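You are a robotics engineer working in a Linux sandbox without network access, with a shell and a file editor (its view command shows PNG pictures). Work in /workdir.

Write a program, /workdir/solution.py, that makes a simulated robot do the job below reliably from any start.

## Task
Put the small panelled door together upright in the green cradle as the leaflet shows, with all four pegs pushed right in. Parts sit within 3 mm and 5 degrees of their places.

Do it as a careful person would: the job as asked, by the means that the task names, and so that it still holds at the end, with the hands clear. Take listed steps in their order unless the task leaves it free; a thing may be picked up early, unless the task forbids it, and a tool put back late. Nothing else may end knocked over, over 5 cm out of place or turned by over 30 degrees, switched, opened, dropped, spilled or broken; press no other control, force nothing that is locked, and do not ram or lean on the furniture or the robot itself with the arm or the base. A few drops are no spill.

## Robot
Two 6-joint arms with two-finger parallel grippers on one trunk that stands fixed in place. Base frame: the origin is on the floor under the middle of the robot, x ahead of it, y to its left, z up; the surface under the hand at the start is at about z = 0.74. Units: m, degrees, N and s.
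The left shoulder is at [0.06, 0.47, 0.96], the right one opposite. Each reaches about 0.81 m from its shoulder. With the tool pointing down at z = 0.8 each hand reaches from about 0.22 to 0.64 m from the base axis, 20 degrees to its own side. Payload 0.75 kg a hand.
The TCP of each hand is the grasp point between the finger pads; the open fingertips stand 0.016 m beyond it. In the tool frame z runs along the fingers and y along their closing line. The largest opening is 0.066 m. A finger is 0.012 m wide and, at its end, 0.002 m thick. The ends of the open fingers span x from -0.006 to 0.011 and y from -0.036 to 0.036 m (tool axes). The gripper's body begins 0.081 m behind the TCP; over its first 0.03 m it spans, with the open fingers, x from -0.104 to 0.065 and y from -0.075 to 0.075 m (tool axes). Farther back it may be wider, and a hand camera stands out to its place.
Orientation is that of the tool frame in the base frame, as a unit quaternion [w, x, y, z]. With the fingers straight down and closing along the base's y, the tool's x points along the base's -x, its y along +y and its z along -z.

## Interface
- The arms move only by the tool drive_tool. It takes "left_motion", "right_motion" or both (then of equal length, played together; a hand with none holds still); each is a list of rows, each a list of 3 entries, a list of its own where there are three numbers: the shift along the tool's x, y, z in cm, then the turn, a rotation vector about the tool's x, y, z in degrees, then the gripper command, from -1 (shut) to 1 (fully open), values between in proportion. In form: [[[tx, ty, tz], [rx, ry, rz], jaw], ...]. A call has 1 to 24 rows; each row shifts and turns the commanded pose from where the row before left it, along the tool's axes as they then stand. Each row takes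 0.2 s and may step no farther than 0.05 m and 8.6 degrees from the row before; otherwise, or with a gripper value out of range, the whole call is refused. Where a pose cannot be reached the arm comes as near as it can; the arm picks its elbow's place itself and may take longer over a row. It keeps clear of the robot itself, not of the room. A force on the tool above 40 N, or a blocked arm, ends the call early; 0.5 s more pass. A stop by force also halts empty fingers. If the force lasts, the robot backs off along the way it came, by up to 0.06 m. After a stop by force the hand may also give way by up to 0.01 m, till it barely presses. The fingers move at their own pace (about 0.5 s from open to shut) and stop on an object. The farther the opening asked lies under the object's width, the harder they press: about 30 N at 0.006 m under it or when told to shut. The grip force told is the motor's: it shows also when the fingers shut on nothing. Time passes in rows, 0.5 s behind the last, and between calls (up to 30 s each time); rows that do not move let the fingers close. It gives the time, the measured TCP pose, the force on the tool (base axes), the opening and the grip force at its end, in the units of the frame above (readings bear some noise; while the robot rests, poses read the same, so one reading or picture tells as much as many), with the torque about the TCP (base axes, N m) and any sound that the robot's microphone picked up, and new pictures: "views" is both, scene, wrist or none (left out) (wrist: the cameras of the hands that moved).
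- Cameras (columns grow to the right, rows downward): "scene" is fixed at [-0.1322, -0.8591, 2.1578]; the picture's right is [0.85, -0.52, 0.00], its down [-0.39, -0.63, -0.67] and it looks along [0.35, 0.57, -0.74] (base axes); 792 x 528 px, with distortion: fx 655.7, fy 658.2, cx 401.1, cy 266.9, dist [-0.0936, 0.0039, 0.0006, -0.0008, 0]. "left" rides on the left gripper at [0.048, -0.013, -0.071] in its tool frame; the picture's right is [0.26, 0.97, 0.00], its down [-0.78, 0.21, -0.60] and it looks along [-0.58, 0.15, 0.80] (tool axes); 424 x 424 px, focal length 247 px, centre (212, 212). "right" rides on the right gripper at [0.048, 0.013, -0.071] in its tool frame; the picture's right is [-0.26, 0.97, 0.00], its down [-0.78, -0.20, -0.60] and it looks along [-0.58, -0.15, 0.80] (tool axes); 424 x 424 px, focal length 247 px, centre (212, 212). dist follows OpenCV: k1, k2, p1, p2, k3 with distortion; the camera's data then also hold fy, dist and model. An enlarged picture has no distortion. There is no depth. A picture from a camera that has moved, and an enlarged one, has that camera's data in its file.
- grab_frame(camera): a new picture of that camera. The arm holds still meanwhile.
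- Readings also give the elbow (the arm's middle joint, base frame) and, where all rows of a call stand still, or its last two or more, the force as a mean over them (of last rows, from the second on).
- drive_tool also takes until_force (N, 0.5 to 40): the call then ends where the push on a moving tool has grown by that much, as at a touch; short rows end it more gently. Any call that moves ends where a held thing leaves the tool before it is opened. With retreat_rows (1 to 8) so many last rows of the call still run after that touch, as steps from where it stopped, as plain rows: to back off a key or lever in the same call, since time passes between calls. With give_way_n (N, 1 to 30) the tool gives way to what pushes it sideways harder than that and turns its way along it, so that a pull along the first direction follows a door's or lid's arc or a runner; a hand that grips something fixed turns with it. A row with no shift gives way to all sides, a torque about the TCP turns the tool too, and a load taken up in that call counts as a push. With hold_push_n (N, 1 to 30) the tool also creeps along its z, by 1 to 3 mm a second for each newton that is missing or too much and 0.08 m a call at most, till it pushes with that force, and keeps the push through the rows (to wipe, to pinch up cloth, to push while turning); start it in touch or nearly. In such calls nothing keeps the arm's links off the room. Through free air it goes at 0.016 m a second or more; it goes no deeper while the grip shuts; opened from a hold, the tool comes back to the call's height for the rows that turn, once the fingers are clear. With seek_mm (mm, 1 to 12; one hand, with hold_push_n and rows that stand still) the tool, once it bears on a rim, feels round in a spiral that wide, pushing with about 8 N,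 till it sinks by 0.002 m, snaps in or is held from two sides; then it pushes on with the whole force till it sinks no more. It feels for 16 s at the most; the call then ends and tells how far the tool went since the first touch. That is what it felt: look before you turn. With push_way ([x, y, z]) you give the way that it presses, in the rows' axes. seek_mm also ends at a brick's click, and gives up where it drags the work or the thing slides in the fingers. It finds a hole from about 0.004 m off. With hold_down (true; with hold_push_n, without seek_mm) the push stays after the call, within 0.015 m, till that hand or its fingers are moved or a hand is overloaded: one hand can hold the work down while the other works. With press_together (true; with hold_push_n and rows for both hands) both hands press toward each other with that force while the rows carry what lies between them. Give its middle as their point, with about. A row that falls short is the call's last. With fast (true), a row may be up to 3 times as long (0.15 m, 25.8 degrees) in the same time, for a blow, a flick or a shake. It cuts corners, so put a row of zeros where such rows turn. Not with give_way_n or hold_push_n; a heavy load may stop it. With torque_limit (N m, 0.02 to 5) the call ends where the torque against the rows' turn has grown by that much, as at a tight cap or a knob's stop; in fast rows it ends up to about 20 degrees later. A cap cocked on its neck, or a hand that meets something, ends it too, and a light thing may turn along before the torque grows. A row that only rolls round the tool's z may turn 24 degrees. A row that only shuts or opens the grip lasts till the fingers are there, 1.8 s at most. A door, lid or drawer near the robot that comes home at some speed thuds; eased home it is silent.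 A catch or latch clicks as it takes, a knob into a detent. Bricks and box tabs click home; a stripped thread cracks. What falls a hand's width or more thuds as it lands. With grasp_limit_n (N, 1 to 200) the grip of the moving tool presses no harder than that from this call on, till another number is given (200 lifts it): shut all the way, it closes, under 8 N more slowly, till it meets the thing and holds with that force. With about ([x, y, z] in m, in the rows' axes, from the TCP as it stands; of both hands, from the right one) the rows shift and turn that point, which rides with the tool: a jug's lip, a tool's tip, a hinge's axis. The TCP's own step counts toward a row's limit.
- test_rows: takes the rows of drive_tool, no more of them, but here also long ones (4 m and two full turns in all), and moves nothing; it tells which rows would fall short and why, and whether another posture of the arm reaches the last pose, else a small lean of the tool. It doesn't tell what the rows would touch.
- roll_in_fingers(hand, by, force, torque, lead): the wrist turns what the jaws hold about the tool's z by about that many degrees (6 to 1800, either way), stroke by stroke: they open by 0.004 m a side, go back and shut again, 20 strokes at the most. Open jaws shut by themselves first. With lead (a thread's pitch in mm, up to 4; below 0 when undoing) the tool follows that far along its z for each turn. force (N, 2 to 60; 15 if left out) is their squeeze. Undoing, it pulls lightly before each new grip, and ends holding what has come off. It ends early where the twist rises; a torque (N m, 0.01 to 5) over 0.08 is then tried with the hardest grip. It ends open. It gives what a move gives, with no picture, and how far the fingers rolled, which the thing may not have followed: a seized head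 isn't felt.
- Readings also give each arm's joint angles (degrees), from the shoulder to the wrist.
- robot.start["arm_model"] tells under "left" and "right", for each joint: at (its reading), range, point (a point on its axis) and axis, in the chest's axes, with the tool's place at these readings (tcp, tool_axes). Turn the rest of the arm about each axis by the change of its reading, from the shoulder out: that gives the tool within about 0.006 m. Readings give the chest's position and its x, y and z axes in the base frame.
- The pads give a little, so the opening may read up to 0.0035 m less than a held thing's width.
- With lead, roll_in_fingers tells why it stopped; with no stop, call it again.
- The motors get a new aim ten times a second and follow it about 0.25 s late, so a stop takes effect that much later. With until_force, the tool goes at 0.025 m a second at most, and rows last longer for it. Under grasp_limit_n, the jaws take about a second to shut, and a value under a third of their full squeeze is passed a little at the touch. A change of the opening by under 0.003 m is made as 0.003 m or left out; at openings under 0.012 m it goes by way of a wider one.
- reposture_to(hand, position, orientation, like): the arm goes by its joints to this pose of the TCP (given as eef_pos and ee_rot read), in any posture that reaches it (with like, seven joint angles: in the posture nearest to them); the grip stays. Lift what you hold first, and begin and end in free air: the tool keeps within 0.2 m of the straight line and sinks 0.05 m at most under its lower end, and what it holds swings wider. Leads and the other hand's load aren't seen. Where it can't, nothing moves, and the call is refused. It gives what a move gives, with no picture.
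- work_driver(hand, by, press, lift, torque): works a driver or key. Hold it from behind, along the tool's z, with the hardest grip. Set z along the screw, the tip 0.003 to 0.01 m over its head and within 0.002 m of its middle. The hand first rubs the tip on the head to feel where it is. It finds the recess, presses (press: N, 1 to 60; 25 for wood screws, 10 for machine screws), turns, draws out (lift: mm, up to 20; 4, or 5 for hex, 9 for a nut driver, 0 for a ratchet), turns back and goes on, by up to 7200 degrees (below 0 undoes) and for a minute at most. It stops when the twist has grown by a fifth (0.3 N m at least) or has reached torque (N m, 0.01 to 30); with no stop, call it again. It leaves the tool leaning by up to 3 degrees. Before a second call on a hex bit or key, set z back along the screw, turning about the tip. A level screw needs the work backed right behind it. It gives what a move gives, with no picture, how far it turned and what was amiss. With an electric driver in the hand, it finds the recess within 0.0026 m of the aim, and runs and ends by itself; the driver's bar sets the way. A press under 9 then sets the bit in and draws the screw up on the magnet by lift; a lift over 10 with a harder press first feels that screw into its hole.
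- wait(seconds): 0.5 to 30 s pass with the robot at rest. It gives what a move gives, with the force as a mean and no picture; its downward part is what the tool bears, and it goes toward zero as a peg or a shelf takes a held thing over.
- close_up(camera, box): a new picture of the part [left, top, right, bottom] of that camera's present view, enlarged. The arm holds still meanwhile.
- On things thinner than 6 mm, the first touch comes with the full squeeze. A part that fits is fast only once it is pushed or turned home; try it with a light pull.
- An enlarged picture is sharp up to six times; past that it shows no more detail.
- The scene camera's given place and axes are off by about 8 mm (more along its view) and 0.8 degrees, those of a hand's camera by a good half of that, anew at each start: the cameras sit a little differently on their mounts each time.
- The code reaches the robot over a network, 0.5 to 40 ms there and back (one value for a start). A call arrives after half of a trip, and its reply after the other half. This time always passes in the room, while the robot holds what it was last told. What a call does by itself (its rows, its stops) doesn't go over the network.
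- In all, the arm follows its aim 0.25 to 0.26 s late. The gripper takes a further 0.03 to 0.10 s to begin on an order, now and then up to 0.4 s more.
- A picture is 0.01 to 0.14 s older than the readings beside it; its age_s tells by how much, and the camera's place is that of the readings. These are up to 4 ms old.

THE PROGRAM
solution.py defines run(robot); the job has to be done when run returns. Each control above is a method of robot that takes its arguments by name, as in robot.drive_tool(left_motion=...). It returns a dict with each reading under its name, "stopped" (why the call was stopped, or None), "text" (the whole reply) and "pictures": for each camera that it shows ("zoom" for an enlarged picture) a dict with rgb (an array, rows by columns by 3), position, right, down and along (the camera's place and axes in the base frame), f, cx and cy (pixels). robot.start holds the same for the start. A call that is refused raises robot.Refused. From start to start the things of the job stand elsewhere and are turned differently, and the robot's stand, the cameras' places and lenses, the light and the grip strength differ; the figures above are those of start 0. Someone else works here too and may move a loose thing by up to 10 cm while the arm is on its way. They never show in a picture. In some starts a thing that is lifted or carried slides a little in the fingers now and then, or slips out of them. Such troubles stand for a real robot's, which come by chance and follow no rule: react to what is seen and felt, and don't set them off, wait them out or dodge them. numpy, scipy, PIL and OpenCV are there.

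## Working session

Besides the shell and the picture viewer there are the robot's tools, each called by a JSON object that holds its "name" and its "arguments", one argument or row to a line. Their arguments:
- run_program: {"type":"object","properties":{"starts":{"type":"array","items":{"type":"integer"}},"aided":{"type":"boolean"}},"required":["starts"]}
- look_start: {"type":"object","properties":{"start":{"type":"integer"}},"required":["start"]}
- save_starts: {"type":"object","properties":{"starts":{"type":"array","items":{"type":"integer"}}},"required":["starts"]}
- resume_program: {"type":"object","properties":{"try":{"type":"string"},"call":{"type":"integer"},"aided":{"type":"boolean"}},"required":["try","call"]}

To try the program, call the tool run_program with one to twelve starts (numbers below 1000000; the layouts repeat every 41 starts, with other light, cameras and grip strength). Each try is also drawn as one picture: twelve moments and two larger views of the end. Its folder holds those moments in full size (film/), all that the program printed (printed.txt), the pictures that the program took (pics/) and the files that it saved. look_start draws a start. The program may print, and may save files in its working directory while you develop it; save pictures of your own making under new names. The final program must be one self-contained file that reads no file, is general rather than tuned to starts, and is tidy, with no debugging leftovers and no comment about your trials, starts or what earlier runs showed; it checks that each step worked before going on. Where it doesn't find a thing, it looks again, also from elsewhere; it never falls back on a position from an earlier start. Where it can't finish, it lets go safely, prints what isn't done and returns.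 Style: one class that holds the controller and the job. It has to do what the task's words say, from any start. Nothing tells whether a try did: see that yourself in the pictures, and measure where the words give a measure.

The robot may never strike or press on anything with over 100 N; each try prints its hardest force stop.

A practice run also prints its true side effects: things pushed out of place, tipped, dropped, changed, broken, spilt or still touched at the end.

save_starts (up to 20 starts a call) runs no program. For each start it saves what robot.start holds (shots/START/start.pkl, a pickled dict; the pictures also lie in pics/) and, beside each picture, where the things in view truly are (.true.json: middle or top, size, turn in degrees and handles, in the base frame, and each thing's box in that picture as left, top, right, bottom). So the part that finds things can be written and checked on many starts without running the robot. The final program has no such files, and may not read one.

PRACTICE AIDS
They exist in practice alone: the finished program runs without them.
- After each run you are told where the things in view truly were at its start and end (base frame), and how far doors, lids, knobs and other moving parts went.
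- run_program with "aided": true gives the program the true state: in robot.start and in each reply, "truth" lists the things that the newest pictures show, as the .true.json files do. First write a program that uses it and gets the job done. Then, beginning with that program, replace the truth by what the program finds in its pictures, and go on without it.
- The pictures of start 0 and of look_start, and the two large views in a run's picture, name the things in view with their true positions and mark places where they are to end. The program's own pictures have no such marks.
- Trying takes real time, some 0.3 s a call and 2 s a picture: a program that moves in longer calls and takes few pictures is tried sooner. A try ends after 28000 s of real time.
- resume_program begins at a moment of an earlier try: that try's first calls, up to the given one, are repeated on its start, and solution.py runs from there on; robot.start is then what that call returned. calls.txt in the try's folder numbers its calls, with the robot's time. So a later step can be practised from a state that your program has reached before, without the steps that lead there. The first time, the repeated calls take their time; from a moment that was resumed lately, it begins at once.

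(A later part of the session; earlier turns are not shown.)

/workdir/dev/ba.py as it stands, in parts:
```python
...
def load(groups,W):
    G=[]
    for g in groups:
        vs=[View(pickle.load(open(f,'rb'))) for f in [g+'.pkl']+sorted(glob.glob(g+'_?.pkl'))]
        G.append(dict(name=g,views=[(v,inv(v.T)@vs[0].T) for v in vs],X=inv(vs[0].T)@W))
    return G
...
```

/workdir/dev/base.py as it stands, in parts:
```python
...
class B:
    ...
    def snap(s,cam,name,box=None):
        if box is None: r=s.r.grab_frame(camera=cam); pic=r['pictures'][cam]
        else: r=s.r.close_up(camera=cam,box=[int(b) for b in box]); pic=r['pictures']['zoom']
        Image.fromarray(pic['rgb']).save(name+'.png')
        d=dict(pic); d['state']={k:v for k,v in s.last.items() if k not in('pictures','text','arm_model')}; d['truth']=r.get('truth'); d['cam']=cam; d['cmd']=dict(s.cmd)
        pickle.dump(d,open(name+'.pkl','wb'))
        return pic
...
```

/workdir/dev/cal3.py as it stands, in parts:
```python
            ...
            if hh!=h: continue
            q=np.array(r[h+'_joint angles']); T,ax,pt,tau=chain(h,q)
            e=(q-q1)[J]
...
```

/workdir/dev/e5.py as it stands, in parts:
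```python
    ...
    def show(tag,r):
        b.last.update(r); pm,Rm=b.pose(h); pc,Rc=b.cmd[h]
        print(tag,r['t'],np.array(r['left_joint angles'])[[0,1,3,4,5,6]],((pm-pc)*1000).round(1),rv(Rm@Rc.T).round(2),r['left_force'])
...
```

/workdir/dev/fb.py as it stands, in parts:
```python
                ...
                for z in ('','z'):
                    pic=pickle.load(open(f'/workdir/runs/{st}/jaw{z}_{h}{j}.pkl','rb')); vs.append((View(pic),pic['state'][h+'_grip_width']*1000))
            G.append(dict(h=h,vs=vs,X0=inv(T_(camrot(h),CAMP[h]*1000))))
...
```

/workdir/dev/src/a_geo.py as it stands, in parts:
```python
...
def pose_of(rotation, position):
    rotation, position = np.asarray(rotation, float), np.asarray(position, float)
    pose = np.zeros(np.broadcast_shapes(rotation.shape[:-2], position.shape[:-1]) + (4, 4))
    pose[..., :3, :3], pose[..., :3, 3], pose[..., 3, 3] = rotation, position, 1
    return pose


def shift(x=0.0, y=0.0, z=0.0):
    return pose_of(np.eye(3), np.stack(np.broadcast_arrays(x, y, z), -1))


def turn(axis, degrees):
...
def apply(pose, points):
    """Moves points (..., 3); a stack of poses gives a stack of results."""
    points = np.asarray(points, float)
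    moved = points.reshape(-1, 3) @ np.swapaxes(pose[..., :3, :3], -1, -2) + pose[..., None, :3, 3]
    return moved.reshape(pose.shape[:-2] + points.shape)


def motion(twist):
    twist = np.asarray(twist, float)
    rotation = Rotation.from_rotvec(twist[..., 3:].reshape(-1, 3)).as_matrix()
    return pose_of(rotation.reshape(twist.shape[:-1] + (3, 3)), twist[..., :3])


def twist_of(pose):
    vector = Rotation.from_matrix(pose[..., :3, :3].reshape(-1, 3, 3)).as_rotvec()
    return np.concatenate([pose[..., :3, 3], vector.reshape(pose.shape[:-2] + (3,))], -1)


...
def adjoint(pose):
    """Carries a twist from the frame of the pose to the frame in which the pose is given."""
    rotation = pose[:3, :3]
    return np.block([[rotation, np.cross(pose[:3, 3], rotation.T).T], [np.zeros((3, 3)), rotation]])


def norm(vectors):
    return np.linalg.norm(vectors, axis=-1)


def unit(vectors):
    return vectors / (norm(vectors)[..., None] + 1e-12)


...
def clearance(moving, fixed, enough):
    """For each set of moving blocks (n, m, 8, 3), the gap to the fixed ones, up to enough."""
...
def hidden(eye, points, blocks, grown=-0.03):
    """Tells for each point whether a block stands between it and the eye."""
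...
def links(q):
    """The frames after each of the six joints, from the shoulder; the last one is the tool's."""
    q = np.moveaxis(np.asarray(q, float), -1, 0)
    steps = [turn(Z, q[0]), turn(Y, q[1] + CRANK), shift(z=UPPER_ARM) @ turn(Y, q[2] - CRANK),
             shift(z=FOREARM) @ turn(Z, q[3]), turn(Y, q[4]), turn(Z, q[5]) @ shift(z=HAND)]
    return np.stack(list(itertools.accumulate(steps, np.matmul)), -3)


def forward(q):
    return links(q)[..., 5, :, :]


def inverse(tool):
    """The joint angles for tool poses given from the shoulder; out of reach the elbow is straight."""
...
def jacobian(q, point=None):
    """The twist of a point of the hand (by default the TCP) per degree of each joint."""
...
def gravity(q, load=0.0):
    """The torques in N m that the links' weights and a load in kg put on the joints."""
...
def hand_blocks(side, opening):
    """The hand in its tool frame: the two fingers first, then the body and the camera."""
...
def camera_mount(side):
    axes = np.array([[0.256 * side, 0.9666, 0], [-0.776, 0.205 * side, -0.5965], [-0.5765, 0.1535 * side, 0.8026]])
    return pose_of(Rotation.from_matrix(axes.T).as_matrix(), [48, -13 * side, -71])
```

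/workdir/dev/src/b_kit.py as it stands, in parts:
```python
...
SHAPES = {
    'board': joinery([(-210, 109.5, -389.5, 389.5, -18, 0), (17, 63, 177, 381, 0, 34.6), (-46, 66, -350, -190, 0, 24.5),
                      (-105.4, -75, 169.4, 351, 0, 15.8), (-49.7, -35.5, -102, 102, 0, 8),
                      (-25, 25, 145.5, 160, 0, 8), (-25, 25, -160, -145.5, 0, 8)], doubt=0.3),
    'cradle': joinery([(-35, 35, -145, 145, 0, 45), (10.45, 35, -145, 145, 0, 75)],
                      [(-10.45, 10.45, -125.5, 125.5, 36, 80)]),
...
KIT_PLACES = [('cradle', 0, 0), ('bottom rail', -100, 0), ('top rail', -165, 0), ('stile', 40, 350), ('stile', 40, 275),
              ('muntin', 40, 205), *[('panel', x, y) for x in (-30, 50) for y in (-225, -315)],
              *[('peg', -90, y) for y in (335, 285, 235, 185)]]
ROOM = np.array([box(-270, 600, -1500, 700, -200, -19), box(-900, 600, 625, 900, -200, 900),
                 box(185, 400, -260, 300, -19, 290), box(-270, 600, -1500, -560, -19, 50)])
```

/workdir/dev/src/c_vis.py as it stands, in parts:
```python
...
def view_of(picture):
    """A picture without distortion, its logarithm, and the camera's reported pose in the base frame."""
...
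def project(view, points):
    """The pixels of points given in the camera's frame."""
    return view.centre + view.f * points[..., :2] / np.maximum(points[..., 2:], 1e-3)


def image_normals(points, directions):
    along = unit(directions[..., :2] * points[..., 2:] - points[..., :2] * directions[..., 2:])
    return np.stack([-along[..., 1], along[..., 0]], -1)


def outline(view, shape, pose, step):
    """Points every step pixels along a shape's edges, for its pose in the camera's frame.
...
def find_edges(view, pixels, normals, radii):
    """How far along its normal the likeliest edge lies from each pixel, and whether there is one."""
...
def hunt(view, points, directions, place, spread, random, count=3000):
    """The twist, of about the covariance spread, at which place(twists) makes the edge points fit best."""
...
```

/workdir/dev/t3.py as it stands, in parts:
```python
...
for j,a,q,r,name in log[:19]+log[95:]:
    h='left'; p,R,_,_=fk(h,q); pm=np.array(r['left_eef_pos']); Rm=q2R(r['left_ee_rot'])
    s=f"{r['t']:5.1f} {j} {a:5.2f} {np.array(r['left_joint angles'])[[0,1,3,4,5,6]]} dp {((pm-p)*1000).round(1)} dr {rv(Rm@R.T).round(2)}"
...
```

```bash
cd /workdir/dev/src; cat > d_ctl.py <<'E'
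# ---------------------------------------------------------------- the robot

TABLE_HEIGHT = 740.0
POINTING_DOWN = turn(Y, 180)
ROBOT_STAND = box(-400, 160, -700, 700, 0, 850)
MODEL_DOUBT = np.concatenate([six(25, 1.2), np.full(6, 3.0), six(3, 0.25)])
JOINT_SETS = np.array(list(itertools.product((0, 1), repeat=6))[1:])

# What each joint's aim must lie beyond its place, in degrees: a constant, a share of the gravity
# torque, and the same two for the friction against its way of moving. These are learnt as it moves.
SLACK = np.array([[0, 0, 0.22, 0], [0, -0.07, 0.15, 0.09], [0, 0, 0.35, 0.05],
                  [0, 1.0, 0.2, 0], [0, 0, 0.2, 0], [0, 0, 0.4, 0]])
SLACK_DOUBT = np.array([[0.2, 0.01, 0.08, 0.01], [0.3, 0.08, 0.15, 0.03], [0.3, 0.1, 0.12, 0.04],
                        [0.2, 0.5, 0.08, 0.1], [0.2, 0.4, 0.08, 0.1], [0.2, 0.5, 0.1, 0.1]])


class DoorBuilder:
    """Sees the kit, drives the two arms and does the job."""

    def __init__(self, robot):
        self.robot = robot
        self.random = np.random.default_rng(0)
        self.base = np.eye(4)
        self.parts = [Bag(kind=kind, shape=SHAPES[kind], pose=shift(x, y), arm=None, lost=False, fitted=False, support=None)
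                      for kind, x, y in [('board', 0, 0)] + KIT_PLACES]
        doubts = [six(1e-3, 1e-4) if part.kind == 'board' else
                  six((1.5, 1.5, 0.05), (0.03, 0.03, 0.6)) if 'rail' in part.kind else
                  six((0.4, 0.4, 0.05), (0.02, 0.02, 0.15)) if part.kind == 'cradle' else
                  six((0.4, 0.4, 0.1), 0.5) for part in self.parts]
        self.spread = np.diag(np.concatenate(doubts) ** 2)
        for number, part in enumerate(self.parts):
            part.slots = slice(6 * number, 6 * number + 6)
        self.arms = []
        for name, side in (('left', 1), ('right', -1)):
            shoulder = np.add(robot.start['chest position'], robot.start['arm_model'][name]['point'][1]) * 1000
            self.arms.append(Bag(
                name=name, side=side, signs=np.array([-side, 1, 1, -side, 1, -side]), shoulder=shift(*shoulder),
                mount=camera_mount(side), model=np.zeros(18), spread=np.diag(MODEL_DOUBT ** 2), sightings=[],
                slack=SLACK.copy(), slack_spread=np.eye(4) * SLACK_DOUBT[:, None] ** 2,
                jaw=FULL_OPENING, part=None, grip=None, in_step=False))
        self.read(robot.start)
        for arm in self.arms:
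            arm.aim = arm.q

    # ------------------------------------------------------------ where the arms are

    def read(self, reply):
        """Takes in the readings; the finer tool pose sharpens the rounded joint angles."""
        for arm in self.arms:
            q = np.array(reply[arm.name + '_joint angles'])[[0, 1, 3, 4, 5, 6]] * arm.signs
            rotation = Rotation.from_quat(np.roll(reply[arm.name + '_ee_rot'], -1)).as_matrix()
            told = inv(arm.shoulder) @ pose_of(rotation, np.array(reply[arm.name + '_eef_pos']) * 1000)
            weights = 1 / six(0.04, 0.035)
            system = np.vstack([jacobian(q) * weights[:, None], np.eye(6) / 0.03])
            misfit = np.concatenate([self.error(forward(q), told) * weights, np.zeros(6)])
            arm.q = q + np.linalg.lstsq(system, misfit, rcond=None)[0]
            arm.opening = reply[arm.name + '_grip_width'] * 1000
            if arm.part:
                arm.part.pose = self.tool(arm) @ arm.grip
        return reply

    @staticmethod
    def error(pose, goal, point=np.zeros(3)):
        """The shift of a point and the turn, in the common axes, that lead from a pose to a goal."""
        return np.concatenate([apply(goal, point) - apply(pose, point), twist_of(goal @ inv(pose))[3:]])

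    def other(self, arm):
        return self.arms[arm is self.arms[0]]

    def root(self, arm, model=None):
        return self.base @ arm.shoulder @ motion((arm.model if model is None else model)[:6])

    def tool(self, arm, q=None, model=None):
        """The true tool pose, by the arm's learnt base pose and joint offsets."""
        model = arm.model if model is None else model
        return self.root(arm, model) @ forward((arm.q if q is None else q) + model[6:12])

    def lens(self, arm, model=None):
        return arm.mount @ motion((arm.model if model is None else model)[12:])

    def joints(self, arm, tool):
        return inverse(inv(self.root(arm)) @ tool) - arm.model[6:12]

    def headroom(self, arm, tool):
        """The least distance of any joint from its limit at a tool pose; below 0 it is out of reach."""
        q = self.joints(arm, tool)
        room = np.minimum(q - JOINT_LOW, JOINT_HIGH - q)
        room[..., 2] = np.minimum(room[..., 2], room[..., 2] + arm.model[8])
        return room.min(-1)

    def calibrate(self, arm):
        """Fits the arm's base pose, joint offsets and camera mount to all its sightings of the board."""
        q, seen, weights = (np.array(column) for column in zip(*arm.sightings))

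        def misfit(model):
            cameras = self.tool(arm, q, model) @ self.lens(arm, model)
            return (weights @ twist_of(inv(seen) @ cameras)[..., None])[..., 0]

        trust = np.ones(len(q))
        for _ in range(4):
            now = misfit(arm.model)
            slopes = np.stack([misfit(arm.model + step) - now for step in np.diag(MODEL_DOUBT * 1e-4)], -1) * 1e4
            system = (slopes * trust[:, None, None]).reshape(-1, 18)
            spread = np.linalg.inv(system.T @ system + np.eye(18))
            change = -spread @ (system.T @ (now * trust[:, None]).ravel() + arm.model / MODEL_DOUBT)
            arm.model = arm.model + change * MODEL_DOUBT
            trust = 1 / np.sqrt(1 + (misfit(arm.model) ** 2).sum(1) / 20)
        arm.spread = spread * np.outer(MODEL_DOUBT, MODEL_DOUBT)

    # ------------------------------------------------------------ driving

    def slack_terms(self, arm, q, way):
        torque = gravity(q, WEIGHTS[arm.part.kind] if arm.part else 0)
        return np.stack(np.broadcast_arrays(1, torque, way, way * abs(torque)), -1)

    def aim_for(self, arm, q, way):
        """The aim under which joints that move in the given ways (-1, 0 or 1) come to rest at q."""
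        return q + (self.slack_terms(arm, q, way) * arm.slack).sum(-1)

    def learn_slack(self, arm, start, aim, way, noise):
        """Updates the slack of the joints that were pulled along by an aim."""
        moved = (arm.q - start) * way > 0.015
        terms = self.slack_terms(arm, arm.q, way)
        surprise = aim - self.aim_for(arm, arm.q, way) + np.where(moved, 0, 0.015 * way)
        for joint in np.flatnonzero(way):
            spread = arm.slack_spread[joint] + np.diag([0.01, 0, 0.008, 0]) ** 2
            gain = spread @ terms[joint] / (terms[joint] @ spread @ terms[joint] + noise ** 2)
            arm.slack[joint] += gain * np.clip(surprise[joint], -0.6, 0.6)
            arm.slack_spread[joint] = spread - np.outer(gain, terms[joint] @ spread)

    def send(self, arm, aims, **options):
        """Plays joint aims as rows; tells whether they all ran."""
        chain = [arm.aim]
        for aim in aims:
            step = twist_of(inv(forward(chain[-1])) @ forward(aim))
            count = int(max(norm(step[:3]) / 44, np.degrees(norm(step[3:])) / 7.8)) + 1
            chain.extend(np.linspace(chain[-1], aim, count + 1)[1:])
        poses = forward(np.array(chain))
        rows = [[(step[:3] / 10).tolist(), np.degrees(step[3:]).tolist(), float(2 * arm.jaw / FULL_OPENING - 1)]
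                for step in twist_of(inv(poses[:-1]) @ poses[1:])]
        arm.aim = chain[-1]
        for first in range(0, len(rows), 24):
            reply = self.read(self.robot.drive_tool(**{arm.name + '_motion': rows[first:first + 24]}, **options))
            if reply['stopped'] or 'short' in reply['text']:
                arm.aim, arm.in_step = arm.q, False
                return False
        return True

    def follow(self, arm, path, pace, touching=False):
        """Leads the arm through joint angles at pace mm a row and leaves it resting without strain."""
        start, points = arm.q, [arm.q]
        for goal in path:
            step = twist_of(inv(forward(points[-1])) @ forward(goal))
            length = max(norm(step[:3]), 230 * norm(step[3:]), 0.4 * abs((goal - points[-1]) * JOINT_LEVER).max())
            points.extend(np.linspace(points[-1], goal, int(length / pace) + 2)[1:])
        if pace > 6:
            points[-1:] = [points[-2] + share * (points[-1] - points[-2]) for share in (0.65, 0.9, 1)]
        points = np.array(points)
        steps = np.diff(points, axis=0)
        ways = np.sign(steps) * (abs(steps) > 0.002)
        aims = self.aim_for(arm, points, np.vstack([ways[:1], ways]))
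        done = self.send(arm, [*aims, aims[-1], aims[-1], self.aim_for(arm, points[-1], 0)])
        travel = norm((arm.q - start) * JOINT_LEVER)
        arm.slack_spread[:, 0, 0] += min(0.08, travel / 1500) ** 2
        if arm.part:
            self.loosen(arm.part, six(min(0.3, 0.04 + travel / 300), min(0.08, 0.01 + travel / 1000)), self.tool(arm))
        if done and not touching:
            self.learn_slack(arm, points[-2] if len(steps) < 3 else start, aims[-1],
                             ways[-1] * ((points[-1] - start) * ways[-1] > 0), 0.015 + 0.02 * min(pace, travel, 8))
        return done

    def line(self, arm, start, goal, point=np.zeros(3)):
        """Joint angles that take a point of the hand straight from one tool pose to another."""
        step = self.error(start, goal, point)
        shares = np.linspace(0, 1, int(norm(step[:3]) / 12 + norm(step[3:]) * 15) + 2)[1:, None]
        about = apply(start, point)
        return self.joints(arm, shift(*about) @ motion(shares * step) @ shift(*-about) @ start)

    def glide(self, arm, goal, pace=5.0, point=np.zeros(3), touching=False):
        return self.follow(arm, self.line(arm, self.tool(arm), goal, point), pace, touching)

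    def settle(self, arm, goal, tolerance, point=np.zeros(3), rounds=7, touching=False):
        """Nudges the fewest and finest joints until a point of the hand is within tolerance of a goal."""
        for remaining in range(rounds, -1, -1):
            error = self.error(self.tool(arm), goal, point) / tolerance
            if abs(error).max() < 1 or not remaining:
                return abs(error).max() < 1
            slopes = np.kron(np.eye(2), self.root(arm)[:3, :3]) @ jacobian(arm.q + arm.model[6:12], point)
            slopes = slopes / tolerance[:, None] * JOINT_SETS[:, None]
            squares = slopes.transpose(0, 2, 1) @ slopes
            nudges = np.linalg.solve(squares + 0.1 * np.eye(6), (error @ slopes)[..., None])
            left = ((error - (slopes @ nudges)[..., 0]) ** 2).sum(1) + 0.02 ** 2 * np.trace(squares, axis1=1, axis2=2)
            if not self.follow(arm, [arm.q + nudges[left.argmin(), :, 0]], 1.5, touching):
                return False

    def set_jaw(self, arm, opening, **options):
        arm.jaw = float(np.clip(opening, 0, FULL_OPENING))
        self.send(arm, [arm.aim] * 4, **options)

    def get_in_step(self, arm, q):
        """Goes to joint angles by naming the pose outright, after which the robot's aim is known."""
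        pose = arm.shoulder @ forward(q)
        self.read(self.robot.reposture_to(
            hand=arm.name, position=(pose[:3, 3] / 1000).tolist(), like=np.insert(q * arm.signs, 2, 0).tolist(),
            orientation=np.roll(Rotation.from_matrix(pose[:3, :3]).as_quat(), 1).tolist()))
        arm.aim, arm.in_step = q, True

    # ------------------------------------------------------------ finding a way

    def body(self, arm, q=None, opening=None, loaded=True):
        """The blocks of the hand, the arm's links and the part it holds, for any stack of joint angles."""
        frames = self.root(arm) @ links((arm.q if q is None else q) + arm.model[6:12])
        hand = hand_blocks(arm.side, arm.opening if opening is None else opening)
        blocks = [apply(frames[..., 5, :, :], hand),
                  apply(frames[..., 2, :, :], [box(-36, 36, -42, 42, -40, FOREARM + 25)]),
                  apply(frames[..., 1, :, :], [box(-70, 40, -45, 45, 0, UPPER_ARM)])]
        if arm.part and loaded:
            blocks.append(apply(frames[..., 5, :, :] @ arm.grip, arm.part.shape.hull))
        return np.concatenate(blocks, -3)

    def things(self, without=()):
        """The blocks of the room and of all parts that no hand holds."""
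        blocks = [apply(part.pose, part.shape.hull) for part in self.parts
                  if not part.arm and not part.lost and not any(part is item for item in without)]
        return np.concatenate([ROOM, apply(self.base, [ROBOT_STAND]), *blocks])

    def route(self, arm, goal, margin):
        """Joint angles that lead to a goal clear of everything, or None."""
        fixed = np.concatenate([self.things(), self.body(self.other(arm))])
        ends = np.array([arm.q, goal])
        at_ends = clearance(self.body(arm, ends), fixed, margin)

        def free(q):
            from_ends = norm((q[:, None] - ends) * JOINT_LEVER)
            needed = np.minimum(margin, (at_ends + 0.15 * from_ends).min(1)) - 1.5
            return clearance(self.body(arm, q), fixed, margin) >= needed

        def passable(a, b):
            return free(np.linspace(a, b, int(norm((a - b) * JOINT_LEVER) / 14) + 3)[1:-1]).all()

        if passable(*ends):
            return [goal]
        for count in (150, 500):
            share = np.clip(self.random.uniform(-0.5, 1.5, (count, 1)), 0, 1)
            offsets = self.random.uniform((-1, -0.6, -0.1), (0.2, 0.6, 1), (count, 3)) * self.random.uniform(30, 220, (count, 1))
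            tools = shift(*offsets.T) @ self.tool(arm, arm.q + share * (goal - arm.q))
            nodes = np.clip(self.joints(arm, tools), JOINT_LOW + [0, 0, 5, 0, 0, 0], JOINT_HIGH)
            nodes = np.vstack([ends, nodes[free(nodes)][:count // 3]])
            lengths = norm((nodes[:, None] - nodes) * JOINT_LEVER) + 20
            waiting, before, checks = [(0, 0, 0, -1)], {}, 0
            while waiting and checks < 2 * count:
                _, length, node, parent = heapq.heappop(waiting)
                if node in before:
                    continue
                checks += 1
                if parent < 0 or passable(nodes[parent], nodes[node]):
                    before[node] = parent
                    if node == 1:
                        way = [1]
                        while before[way[0]]:
                            way.insert(0, before[way[0]])
                        return nodes[way]
                    for onward in set(range(len(nodes))) - set(before):
                        so_far = length + lengths[node, onward]
                        heapq.heappush(waiting, (so_far + 2 * lengths[onward, 1], so_far, onward, node))
        return None

    def move(self, arm, goal):
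        """Takes the arm through free air to joint angles; tells whether it got there."""
        margin = 22 if len(arm.sightings) > 2 else 55
        if not arm.in_step:
            self.get_in_step(arm, self.aim_for(arm, arm.q, 0))
        path = self.route(arm, goal, margin)
        if path is None:
            path = self.route(arm, goal, margin / 2)
        return path is not None and all(self.follow(arm, [q], 20 if arm.part else 30) for q in path)

    def rest_joints(self, arm):
        return inverse(shift(230, 20 * arm.side, 160) @ POINTING_DOWN)

    def park(self, arm):
        return abs(arm.q - self.rest_joints(arm)).max() < 3 or self.move(arm, self.rest_joints(arm))

E
cat > e_see.py <<'E'
    # ------------------------------------------------------------ seeing

    def loosen(self, part, doubt, about):
        """Adds doubt to a part's pose, as a twist of the frame about."""
        carry = adjoint(inv(part.pose) @ about)
        self.spread[part.slots, part.slots] += carry @ np.diag(doubt ** 2) @ carry.T

    def place_part(self, part, pose, doubt=None):
        """Sets a part's pose; with a doubt, all that was known of it before is forgotten."""
        part.pose = pose
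        if part.arm:
            part.arm.grip = inv(self.tool(part.arm)) @ pose
        if doubt is not None:
            self.spread[part.slots, :] = self.spread[:, part.slots] = 0
            self.spread[part.slots, part.slots] = np.diag(doubt ** 2)

    def marks(self, view, camera, poses, wanted=None, step=6):
        """The edge points that a camera should see on the parts, each in its part's own frame."""
        present = [k for k, part in enumerate(self.parts) if not part.lost]
        columns = []
        for k in present if wanted is None else wanted:
            points, directions, edge = outline(view, self.parts[k].shape, inv(camera) @ poses[k], step)
            columns.append((points, directions, np.full(len(edge), k), edge + 1000 * k, apply(poses[k], points)))
        points, directions, owner, edge, places = (np.concatenate(column) for column in zip(*columns))
        solids = np.concatenate([apply(poses[k], self.parts[k].shape.blocks) for k in present])
        seen = ~hidden(camera[:3, 3], places, solids)
        for arm in self.arms:
            blocks = self.body(arm, loaded=False)
            blocks = blocks[:4] if norm(self.tool(arm)[:3, 3] - camera[:3, 3]) < 125 and arm.name == view.name else blocks
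            seen[seen] = ~hidden(camera[:3, 3], places[seen], blocks, 1.0)
        _, edge, counts = np.unique(edge[seen], return_inverse=True, return_counts=True)
        doubt = np.array([part.shape.doubt for part in self.parts])[owner[seen]]
        return Bag(points=points[seen], directions=directions[seen], owner=owner[seen], peers=counts[edge], doubt=doubt)

    def measure(self, view, camera, first, poses, marks, radius):
        """How far each mark lies from an edge of the picture, and how that changes with every pose."""
        to_view = inv(camera) @ poses[marks.owner]
        points = np.einsum('nij,nj->ni', to_view[:, :3, :3], marks.points) + to_view[:, :3, 3]
        normals = image_normals(points, np.einsum('nij,nj->ni', to_view[:, :3, :3], marks.directions))
        scale = view.f / points[:, 2]
        radii = np.clip(radius * scale, 1.5 + radius / 2, 14)
        offsets, found = find_edges(view, project(view, points), normals, radii)
        push = np.column_stack([normals, -(normals * points[:, :2]).sum(1) / points[:, 2]]) * scale[:, None]
        own = np.einsum('ni,nij->nj', push, to_view[:, :3, :3])
        slopes = np.zeros((len(points), len(poses) + 1, 6))
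        slopes[np.arange(len(points)), marks.owner] = np.column_stack([own, np.cross(marks.points, own)])
        to_first = inv(first) @ camera
        push = push @ to_first[:3, :3].T
        slopes[:, -1] = -np.column_stack([push, np.cross(apply(to_first, points), push)])
        shared = 0.15 ** 2 + (marks.doubt * scale) ** 2
        return (slopes.reshape(len(points), -1), offsets, found / (0.35 ** 2 + marks.peers * shared),
                np.sqrt((0.25 * radii) ** 2 + 3 * shared), marks.owner)

    def fit(self, views, reported, camera, doubt):
        """Fits the camera and all parts to pictures taken from one place. Nothing is stored yet.

        The camera is expected at camera, with the covariance doubt, when it reports its pose as reported.
        """
        before = np.array([part.pose for part in self.parts] + [camera])
        spread = np.pad(self.spread, (0, 6))
        spread[-6:, -6:] = doubt
        prior, change = np.linalg.inv(spread), np.zeros((len(before), 6))
        turns = [inv(reported) @ view.reported for view in views]
        if np.sqrt(np.trace(doubt[3:, 3:])) * views[0].f > 3:
            marks = self.marks(views[0], camera @ turns[0], before[:-1])
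            if len(marks.owner) > 20:
                poses = before[marks.owner]
                points = np.einsum('nij,nj->ni', poses[:, :3, :3], marks.points) + poses[:, :3, 3]
                change[-1] = hunt(views[0], points, np.einsum('nij,nj->ni', poses[:, :3, :3], marks.directions),
                                  lambda twists: inv(camera @ motion(twists) @ turns[0]), doubt, self.random, 5000)
        for k, part in enumerate(self.parts):
            if not part.lost and np.trace(self.spread[part.slots, part.slots][:3, :3]) > 5:
                eye = camera @ motion(change[-1]) @ turns[0]
                marks = self.marks(views[0], eye, before[:-1], [k], 3)
                if len(marks.owner) > 20:
                    change[k] = hunt(views[0], marks.points, marks.directions,
                                     lambda twists: inv(eye) @ part.pose @ motion(twists),
                                     self.spread[part.slots, part.slots], self.random)
        for stage, radius in enumerate((3, 2, 1.3, 0.9, 0.6, 0.4)):
            poses = before @ motion(change)
            if stage in (0, 2):
                marks = [self.marks(view, poses[-1] @ turned_by, poses[:-1]) for view, turned_by in zip(views, turns)]
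            columns = [self.measure(view, poses[-1] @ turned_by, poses[-1], poses[:-1], some, radius)
                       for view, turned_by, some in zip(views, turns, marks) if len(some.owner)]
            if not columns:
                return Bag(quality=0)
            slopes, offsets, weights, widths, owner = (np.concatenate(column) for column in zip(*columns))
            step = np.zeros(change.size)
            for _ in range(4):
                trust = weights / (1 + ((offsets - slopes @ step) / widths) ** 2) ** 2
                knowledge = slopes.T @ (slopes * trust[:, None]) + prior
                step = np.linalg.solve(knowledge, slopes.T @ (trust * offsets) - prior @ change.ravel())
            change += step.reshape(-1, 6)
        good = (weights > 0) & (abs(offsets - slopes @ step) < 1.4 * widths)
        counts = np.bincount(owner, minlength=len(self.parts))
        return Bag(poses=before @ motion(change), spread=np.linalg.inv(knowledge), quality=good.sum() / (len(good) + 10),
                   support=np.bincount(owner, good, len(self.parts)) / np.maximum(counts, 1), counts=counts)

    def adopt(self, result):
        self.spread = result.spread[:-6, :-6].copy()
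        for part, pose, support, count in zip(self.parts, result.poses, result.support, result.counts):
            self.place_part(part, pose)
            part.support = support if count >= 10 else None

    def picture(self, name, window=None):
        if window is None:
            view = view_of(self.read(self.robot.grab_frame(camera=name))['pictures'][name])
        else:
            view = view_of(self.read(self.robot.close_up(camera=name, box=window))['pictures']['zoom'])
        view.name = name
        return view

    def look(self, arm, spots=(), field=70, wide=True):
        """Takes a picture and close-ups, field mm across, of spots, and updates all that they show."""
        views = [self.picture(arm.name)] if wide else []
        camera = self.tool(arm) @ self.lens(arm)
        for spot in apply(inv(camera), np.reshape(spots, (-1, 3))):
            half = int(np.clip(field / 2 * WRIST_FOCUS / spot[2], 36, 150))
            u, v = np.clip(WRIST_SIZE / 2 + WRIST_FOCUS * spot[:2] / spot[2], half, WRIST_SIZE - half).astype(int).tolist()
            views.append(self.picture(arm.name, [u - half, v - half, u + half, v + half]))
        slopes = np.array([twist_of(inv(camera) @ self.tool(arm, model=model) @ self.lens(arm, model))
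                           for model in arm.model + np.diag(MODEL_DOUBT * 1e-4)]).T / (MODEL_DOUBT * 1e-4)
        doubt = slopes @ arm.spread @ slopes.T + np.diag(six(0.5, 0.1) ** 2)
        result = self.fit(views, arm.shoulder @ forward(arm.q) @ arm.mount, camera, doubt)
        if result.quality < 0.5:
            return False
        self.adopt(result)
        if wide:
            spread = result.spread[-6:, -6:] + np.diag(six(0.2, 0.04) ** 2)
            arm.sightings.append((arm.q, result.poses[-1], np.linalg.inv(np.linalg.cholesky(spread))))
            self.calibrate(arm)
        return True

    def viewpoint(self, arm, spots, heading, dip, distance=190, roll=None, keep_clear=(), stiff=1.0):
        """Joint angles from which the hand's camera sees spots, as nearly along a direction as it can."""
        spots, count = np.reshape(spots, (-1, 3)), 2500
        scatter = self.random.normal(size=(3, count)) * self.random.uniform(0.2, 1.6, count)
        headings, dips = heading + 25 * scatter[0], np.clip(dip + 20 * scatter[1], -10, 89)
        distances, rolls = distance * np.exp(0.4 * abs(scatter[2]) - 0.1), self.random.uniform(-180, 180, count)
        cameras = (shift(*spots.mean(0)) @ turn(Z, headings) @ turn(Y, 90 + dips) @ turn(Z, rolls + 90)
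                   @ shift(z=-distances) @ turn(X, -self.random.uniform(12, 30, count)))
        tools = cameras @ inv(self.lens(arm))
        q = self.joints(arm, tools)
        costs = ((stiff * (headings - heading) * np.cos(np.radians(dip)) / 12) ** 2 + ((dips - dip) / 15) ** 2
                 + (distances / 110) ** 2 / (distance / 190) ** 2 + norm((q - arm.q) * JOINT_LEVER) / 500
                 + (0 if roll is None else ((rolls - roll) / 15) ** 2))
        reachable = np.flatnonzero(self.headroom(arm, tools) > 2)
        order = reachable[np.argsort(costs[reachable])]
        others = np.concatenate([self.things(), self.body(self.other(arm))])
        fixed, margin = np.concatenate([others, *keep_clear]), 22 if len(arm.sightings) > 2 else 55
        for some in np.array_split(order, len(order) // 40 + 1):
            for k in some[clearance(self.body(arm, q[some]), fixed, margin) >= margin]:
                eye = cameras[k, :3, 3]
                targets = spots + 28 * unit(eye - spots)
                if not hidden(eye, targets, np.concatenate([others, self.body(arm, q[k])[:4]]), 3).any():
                    return q[k]
        return None

    def find_board(self, view):
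        """Seeks the green cradle in a picture and checks the whole kit around it; tells whether it is there."""
        hue, saturation, value = cv2.split(cv2.cvtColor(cv2.blur(view.rgb, (3, 3)), cv2.COLOR_RGB2HSV))
        green = (hue > 30) & (hue < 95) & (saturation > 35) & (value > 15)
        count, labels, stats, _ = cv2.connectedComponentsWithStats(green.astype(np.uint8))
        for label in 1 + np.argsort(-stats[1:, cv2.CC_STAT_AREA])[:4]:
            rays = np.column_stack([(np.argwhere(labels == label)[:, ::-1] - view.centre) / view.f,
                                    np.ones(stats[label, cv2.CC_STAT_AREA])]) @ view.reported[:3, :3].T
            eye = view.reported[:3, 3]
            spots = (eye + rays * (TABLE_HEIGHT + 65 - eye[2]) / rays[:, 2:])[:, :2]
            centre, sides, angle = cv2.minAreaRect(spots.astype(np.float32))
            if not 150 < max(sides) < 450:
                continue
            yaw = (angle + (90 if sides[0] > sides[1] else 0) + 90) % 180 - 90
            guess = shift(*centre, TABLE_HEIGHT + 19) @ turn(Z, yaw)
            self.base = inv(guess)
            camera = self.base @ view.reported
            carry = adjoint(inv(camera))
            doubt = carry @ np.diag(six((12, 20, 15), (0.8, 0.8, 4)) ** 2) @ carry.T
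            result = self.fit([view], view.reported, camera, doubt)
            if result.quality > 0.6:
                found = view.reported @ inv(result.poses[-1])
                sight = found[:3, 3] - eye
                place = eye + sight * (TABLE_HEIGHT + 19 - eye[2]) / sight[2]
                self.base = inv(shift(*place) @ turn(Z, np.degrees(twist_of(found)[5])))
                self.scene = result.poses[-1]
                return True
        return False

E
cat >> b_kit.py <<'E'
WEIGHTS = {'bottom rail': 0.11, 'top rail': 0.09, 'stile': 0.075, 'muntin': 0.045, 'panel': 0.03, 'peg': 0.002}
WRIST_FOCUS, WRIST_SIZE = 246.9, 424


E
cat > /workdir/dev/t_board.py <<'E'
import sys,pickle,json,time
src=''.join(open(f'/workdir/dev/src/{n}.py').read() for n in ('a_geo','b_kit','c_vis','d_ctl','e_see'))
exec(src)
np.set_printoptions(precision=2,suppress=True,linewidth=200)
for s in range(20):
    st=pickle.load(open(f'/workdir/shots/{s}/start.pkl','rb'))
    t=json.load(open(f'/workdir/shots/{s}/pics/000_scene.true.json'))
    c=[x['centre'] for x in t['things'] if 'cradle' in x['name']]
    d=DoorBuilder(Bag(start=st)); v=view_of(st['pictures']['scene']); v.name='scene'
    f=d.fit; Q=[]
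    def g(*a):
        r=f(*a); Q.append(round(r.quality,2)); return r
    d.fit=g
    t0=time.time(); ok=d.find_board(v)
    print(s,ok,Q,twist_of(inv(d.base))*[1,1,1,57,57,57],c,round(time.time()-t0,2))
E
cd /workdir; python3 dev/t_board.py
```

```text
0 True [np.float64(0.78)] [505.77  46.5  759.     0.     0.     0.34] [[0.52, 0.02, 0.797]] 1.91
1 True [np.float64(0.73)] [499.3   11.23 759.     0.     0.    -0.37] [[0.52, 0.02, 0.797]] 1.42
2 True [np.float64(0.82)] [517.37  21.65 759.     0.     0.     0.13] [[0.52, 0.02, 0.797]] 1.94
3 False [np.float64(0.27)] [561.35 -66.6  759.     0.     0.   -15.37] [[0.52, 0.02, 0.797]] 1.2
4 False [] [-0. -0. -0.  0.  0.  0.] [[0.52, 0.12, 0.797]] 0.02
5 False [] [-0. -0. -0.  0.  0.  0.] [[0.47, 0.07, 0.797]] 0.02
6 True [np.float64(0.73)] [511.72  28.78 759.     0.     0.     0.21] [[0.52, 0.02, 0.797]] 1.44
7 True [np.float64(0.81)] [509.41  27.15 759.     0.     0.    -0.26] [[0.52, 0.02, 0.797]] 1.82
8 True [np.float64(0.81)] [520.39  75.12 759.     0.     0.     0.4 ] [[0.52, 0.07, 0.797]] 1.21
9 True [np.float64(0.77)] [529.58   8.42 759.     0.     0.    -0.37] [[0.52, 0.02, 0.797]] 1.12
10 True [np.float64(0.82)] [574.5   69.91 759.     0.     0.     0.41] [] 0.97
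11 True [np.float64(0.81)] [586.38  72.44 759.     0.     0.     1.26] [[0.57, 0.07, 0.797]] 0.93
12 True [np.float64(0.83)] [514.03  17.93 759.     0.     0.    -0.19] [[0.52, 0.02, 0.797]] 1.77
13 True [np.float64(0.79)] [518.87  31.52 759.     0.     0.    -0.6 ] [[0.52, 0.02, 0.797]] 1.25
14 True [np.float64(0.8)] [462.83  19.93 759.     0.     0.    -0.15] [[0.47, 0.02, 0.797]] 1.64
15 True [np.float64(0.86)] [495.35  22.1  759.     0.     0.    -0.67] [[0.47, 0.02, 0.797]] 1.95
16 True [np.float64(0.78)] [502.15  11.97 759.     0.     0.     0.05] [[0.52, 0.02, 0.797]] 1.5
17 True [np.float64(0.81)] [558.97  54.67 759.     0.     0.    -0.33] [[0.57, 0.07, 0.797]] 1.26
18 True [np.float64(0.75)] [514.29   5.33 759.     0.     0.    -0.83] [[0.52, 0.02, 0.797]] 1.1
19 True [np.float64(0.71)] [531.36  23.3  759.     0.     0.     0.34] [[0.52, 0.02, 0.797]] 1.26
```

```bash
cd /workdir/dev/src; cat > f_start.py <<'E'
    # ------------------------------------------------------------ getting to know the place

    def clear_the_view(self):
        """Lifts both hands and takes them to their own sides."""
        for arm in self.arms:
            tool = self.tool(arm)
            self.glide(arm, shift(min(0, 300 - tool[X, 3]), 0, max(0, 1120 - tool[Z, 3])) @ tool, 25)
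            self.get_in_step(arm, self.rest_joints(arm))

    def locate_kit(self):
        if self.find_board(self.picture('scene')):
            return True
        for arm, heading, dip in itertools.product(self.arms, (-45, -15, -75), (45, 60)):
            camera = arm.shoulder @ shift(200, -80 * arm.side, 260) @ turn(Z, heading * arm.side) @ turn(Y, 105 + dip)
            self.get_in_step(arm, inverse(inv(arm.shoulder) @ camera @ turn(Z, 90) @ inv(arm.mount)))
            found = self.find_board(self.picture(arm.name))
            self.get_in_step(arm, self.rest_joints(arm))
            if found:
                return True
        return False

    def survey(self, arm):
        """Looks at the kit from all round until the arm's own errors are known."""
        tour = [((-50, 90, 20), -30, 60, 0, 330), ((-30, 150, 50), 0, 40, -30, 300), ((-20, 220, 40), 15, 60, 70, 280),
                ((-50, 60, 20), -40, 75, -90, 240), ((-40, 20, 40), -80, 55, 170, 240), ((0, 60, 60), -80, 25, 20, 220),
                ((-20, 60, 50), -20, 20, 0, 220)]
        for number, ((x, y, z), heading, dip, roll, distance) in enumerate(tour * 2):
            if number >= len(tour) and len(arm.sightings) >= len(tour) - 1:
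                break
            q = self.viewpoint(arm, (x, y * arm.side, z), heading * arm.side, dip, distance, roll * arm.side)
            if q is not None and self.move(arm, q):
                self.look(arm)
        return self.park(arm) and len(arm.sightings) >= 5

E
cat > /workdir/dev/tail.py <<'E'


# ================= development harness =================
import pickle, time, os, sys
from PIL import Image
np.set_printoptions(precision=2, suppress=True, linewidth=220)
DEG = np.array([1, 1, 1, 57.296, 57.296, 57.296])


class Spy:
    def __init__(s, robot):
        s.robot = robot; s.start = robot.start; s.Refused = robot.Refused; s.n = 0; s.last = robot.start; s.truth = robot.start.get('truth'); s.log = []
    def __getattr__(s, name):
        f = getattr(s.robot, name)
        def call(**kw):
            r = f(**kw); s.n += 1; s.last = r
            if r.get('truth'): s.truth = r['truth']
            if r.get('stopped') or 'short' in r['text']: print('  !!', s.n, name, r.get('stopped'), [l for l in r['text'].split('\n') if not l.startswith(('left_', 'right_', 'chest', 't:'))])
            return r
        return call


def overlay(d, view, camera, scale=2):
    im = cv2.resize(view.rgb, None, fx=scale, fy=scale, interpolation=cv2.INTER_CUBIC)
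    poses = np.array([p.pose for p in d.parts]); m = DoorBuilder.marks(d, view, camera, poses, None, 5)
    if len(m.owner):
        T = inv(camera) @ poses[m.owner]
        uv = (project(view, np.einsum('nij,nj->ni', T[:, :3, :3], m.points) + T[:, :3, 3]) + .5) * scale - .5
        for u in uv: cv2.circle(im, tuple((u * 16).round().astype(int).tolist()), 12, (0, 255, 255), -1, cv2.LINE_AA, 4)
    if view.name != 'scene' and (camera[:3, 1][2] > 0): im = im[::-1, ::-1]
    return im


class Dev(DoorBuilder):
    verbose = 1
    keep = False
    def __init__(s, robot):
        super().__init__(Spy(robot)); s.t0 = time.time(); s.moves = []; s.nlook = 0
    def say(s, *a): print(f'[{s.robot.n} t={s.robot.last.get("t", 0):.0f} r={time.time() - s.t0:.0f}]', *a, flush=True)
    def state(s): return {k: v for k, v in s.__dict__.items() if k not in ('robot', 't0', 'moves', 'last_fit')}
    def checkpoint(s, name):
        pickle.dump((s.robot.n, s.state()), open(f'ck_{name}.pk', 'wb')); pickle.dump(s.moves, open('moves.pk', 'wb')); s.say('CHECKPOINT', name)
    def restore(s, path):
        s.robot.n, st = pickle.load(open(path, 'rb')); s.__dict__.update(st)
        for p in s.parts: p.shape = SHAPES[p.kind]
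        s.read(s.robot.start)
    def learn_slack(s, arm, start, aim, way, noise):
        s.moves.append((arm.name, start.copy(), aim.copy(), arm.q.copy(), way.copy(), noise, WEIGHTS[arm.part.kind] if arm.part else 0, s.aim_for(arm, arm.q, way)))
        super().learn_slack(arm, start, aim, way, noise)
    def fit(s, views, reported, camera, doubt):
        t = time.time()
        if s.keep:
            for v in views: v.maps = {}
            pickle.dump((s.state(), [Bag(**{k: x for k, x in v.__dict__.items() if k != 'image'}) for v in views], reported, camera, doubt), open(f'fit{s.robot.n:04d}.pk', 'wb'))
        r = super().fit(views, reported, camera, doubt); s.last_fit = (views, reported, r, camera, time.time() - t); return r
    def look(s, arm, *a, **k):
        ok = super().look(arm, *a, **k); views, reported, r, camera, dt = s.last_fit
        if r.quality:
            cam = r.poses[-1]
            if s.verbose: s.say('look', arm.name, ok, f'q={r.quality:.2f} dt={dt:.1f} cam', twist_of(inv(camera) @ cam) * DEG, 'weak', {f'{p.kind}{i}': round(float(p.support), 2) for i, p in enumerate(s.parts) if p.support is not None and p.support < 0.55})
            Image.fromarray(np.hstack([overlay(s, v, cam @ inv(reported) @ v.reported) for v in views])).save(f'L{s.robot.n:04d}.jpg', quality=88)
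        else: s.say('look blind')
        return ok
    def truth(s, part=None):
        """compares centres of parts with the truth, relative to the board"""
        T = s.robot.truth or []
        for t in T:
            if 'kit board' in t['name']: s.origin = np.array(t['centre']) * 1000 + [50, 0, 0]; s.origin[2] = 759
        out = []
        for p in ([part] if part else s.parts[1:]):
            c = apply(p.pose, (p.shape.hull.reshape(-1, 3).min(0) + p.shape.hull.reshape(-1, 3).max(0)) / 2)
            cand = [t for t in T if p.kind in t['name'] and 'board' not in t['name']]
            if not cand or not hasattr(s, 'origin'): continue
            t = min(cand, key=lambda t: norm(np.array(t['centre']) * 1000 - s.origin - c)); tc = np.array(t['centre']) * 1000 - s.origin
            out.append(f"{p.kind} true {tc} yaw {t['yaw']} tilt {t['tilt']} est-true {c - tc} rot {(twist_of(p.pose) * DEG)[3:]}")
        return '\n      '.join(out)
E
cat > /workdir/dev/x1.py <<'E'

def run(robot):
    d = Dev(robot); d.keep = True
    d.clear_the_view(); d.say('cleared', [a.q - a.aim for a in d.arms])
    d.say(d.locate_kit(), twist_of(inv(d.base)) * DEG)
    for arm in d.arms:
        d.say(d.survey(arm), arm.model * np.r_[DEG, np.ones(6), DEG], '\n  sd', np.sqrt(np.diag(arm.spread)) * np.r_[DEG, np.ones(6), DEG], '\n', arm.slack.T)
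    d.say(d.truth())
    d.checkpoint('survey')
    arm = d.arms[0]; rng = np.random.default_rng(3)
    home = shift(-20, 20, 150) @ turn(X, -45) @ turn(Z, 90) @ POINTING_DOWN
    d.say(d.joints(arm, home), d.move(arm, d.joints(arm, home)), d.error(d.tool(arm), home) * DEG)
    f = d.follow
    def ff(*a, **k):
        q0 = arm.q.copy(); r = f(*a, **k); print('     want', (a[1][-1] - q0) * JOINT_LEVER, 'got', (arm.q - q0) * JOINT_LEVER, 'err', d.error(d.tool(arm), goal) * DEG); return r
    d.follow = ff
    for i in range(10):
        goal = shift(*rng.normal(size=3) * (3 if i % 2 == 0 else 0.6)) @ home if i % 2 == 0 else shift(*rng.normal(size=3) * 0.6) @ goal
        d.say('settle', d.settle(arm, goal, six((0.15, 0.2, 0.5), 0.15)))
        if i % 2:
            for s in (1, -1): d.follow(arm, [arm.q + [0, 0.35 * s, 0, 0, 0, 0]], 1.5)
    d.read(robot.wait(seconds=10)); d.say('after wait', d.error(d.tool(arm), goal) * DEG)
    for dz in (-30, 30, -30, 30):
        goal = shift(z=dz) @ d.tool(arm); d.glide(arm, goal, 3)
    d.checkpoint('end')
E
cat > /workdir/dev/mk.sh <<'E'
#!/bin/bash
cd /workdir/dev
cat src/*.py > sol.py
if [ -n "$1" ]; then cat sol.py tail.py $1.py > ../solution.py; else cp sol.py ../solution.py; fi
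python3 -c "import ast;ast.parse(open('../solution.py').read())"; wc -l sol.py
E
chmod +x /workdir/dev/mk.sh; /workdir/dev/mk.sh x1
```

```text
910 sol.py
```

{"name": "run_program", "arguments": {
  "starts": [0],
  "aided": true
}}

```text
start 0: the program crashed; ended at 11 s after 5 calls; force stops 0; side effects: none; picture: runs/009_start0/film.png
truly, at the start (base frame, m): wide bottom rail middle [0.42, 0.02, 0.781], turned -90.0 degrees; narrow top rail middle [0.355, 0.02, 0.777], turned -90.0 degrees; oak stile middle [0.56, 0.37, 0.864], turned -90.0 degrees; oak stile middle [0.56, 0.295, 0.864], turned -90.0 degrees; oak muntin middle [0.56, 0.225, 0.832], turned -90.0 degrees; walnut panel middle [0.49, -0.205, 0.833], turned -90.0 degrees; maple panel middle [0.49, -0.295, 0.833], turned -90.0 degrees; maple panel middle [0.57, -0.205, 0.833], turned -90.0 degrees; walnut panel middle [0.57, -0.295, 0.833], turned -90.0 degrees; walnut peg middle [0.43, 0.355, 0.775], turned -90.0 degrees; walnut peg middle [0.43, 0.305, 0.775], turned -90.0 degrees; walnut peg middle [0.43, 0.255, 0.775], turned -90.0 degrees; walnut peg middle [0.43, 0.205, 0.775], turned -90.0 degrees; door cradle middle [0.52, 0.02, 0.797], turned -90.0 degrees; panelled door kit board middle [0.47, 0.02, 0.767], turned -90.0 degrees
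truly, at the end (base frame, m): wide bottom rail middle [0.42, 0.02, 0.781], turned -90.0 degrees; narrow top rail middle [0.355, 0.02, 0.777], turned -90.0 degrees; oak stile middle [0.56, 0.37, 0.864], turned -90.0 degrees; oak stile middle [0.56, 0.295, 0.864], turned -90.0 degrees; oak muntin middle [0.56, 0.225, 0.832], turned -90.0 degrees; walnut panel middle [0.49, -0.205, 0.833], turned -90.0 degrees; maple panel middle [0.57, -0.205, 0.833], turned -90.0 degrees; walnut panel middle [0.57, -0.295, 0.833], turned -90.0 degrees; walnut peg middle [0.43, 0.355, 0.775], turned -90.0 degrees; walnut peg middle [0.43, 0.305, 0.775], turned -90.0 degrees; walnut peg middle [0.43, 0.255, 0.775], turned -90.0 degrees; walnut peg middle [0.43, 0.205, 0.775], turned -90.0 degrees; oak drawer pull middle [0.405, -0.69, 0.754], turned 87.0 degrees
[4 t=10 r=6] cleared [array([-0.16,  0.59,  0.28, -0.01,  0.04, -0.06]), array([ 0.36,  0.78, -0.03, -0.1 ,  0.2 ,  0.46])]
Traceback (most recent call last):
  File "solution.py", line 991, in run
    d.say(d.locate_kit(), twist_of(inv(d.base)) * DEG)
          ~~~~~~~~~~~~^^
  File "solution.py", line 887, in locate_kit
    if self.find_board(self.picture('scene')):
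                       ~~~~~~~~~~~~^^^^^^^^^
  File "solution.py", line 796, in picture
    view = view_of(self.read(self.robot.grab_frame(camera=name))['pictures'][name])
                   ~~~~~~~~~^^^^^^^^^^^^^^^^^^^^^^^^^^^^^^^^^^^^
  File "solution.py", line 456, in read
    q = np.array(reply[arm.name + '_joint angles'])[[0, 1, 3, 4, 5, 6]] * arm.signs
                 ~~~~~^^^^^^^^^^^^^^^^^^^^^^^^^^^^
KeyError: 'left_joint angles'
```

```bash
cd /workdir/dev; python3 - <<'E'
import re
p='src/e_see.py'; s=open(p).read()
s=s.replace("view_of(self.read(self.robot.grab_frame(camera=name))['pictures'][name])","view_of(self.robot.grab_frame(camera=name)['pictures'][name])")
s=s.replace("view_of(self.read(self.robot.close_up(camera=name, box=window))['pictures']['zoom'])","view_of(self.robot.close_up(camera=name, box=window)['pictures']['zoom'])")
open(p,'w').write(s)
p='x1.py'; s=open(p).read()
s=s.replace("    for arm in d.arms:\n        d.say(d.survey","    print(d.robot.last.keys(), d.robot.last['text'])\n    for arm in d.arms:\n        d.say(d.survey")
open(p,'w').write(s)
E
./mk.sh x1
```

```text
910 sol.py
```

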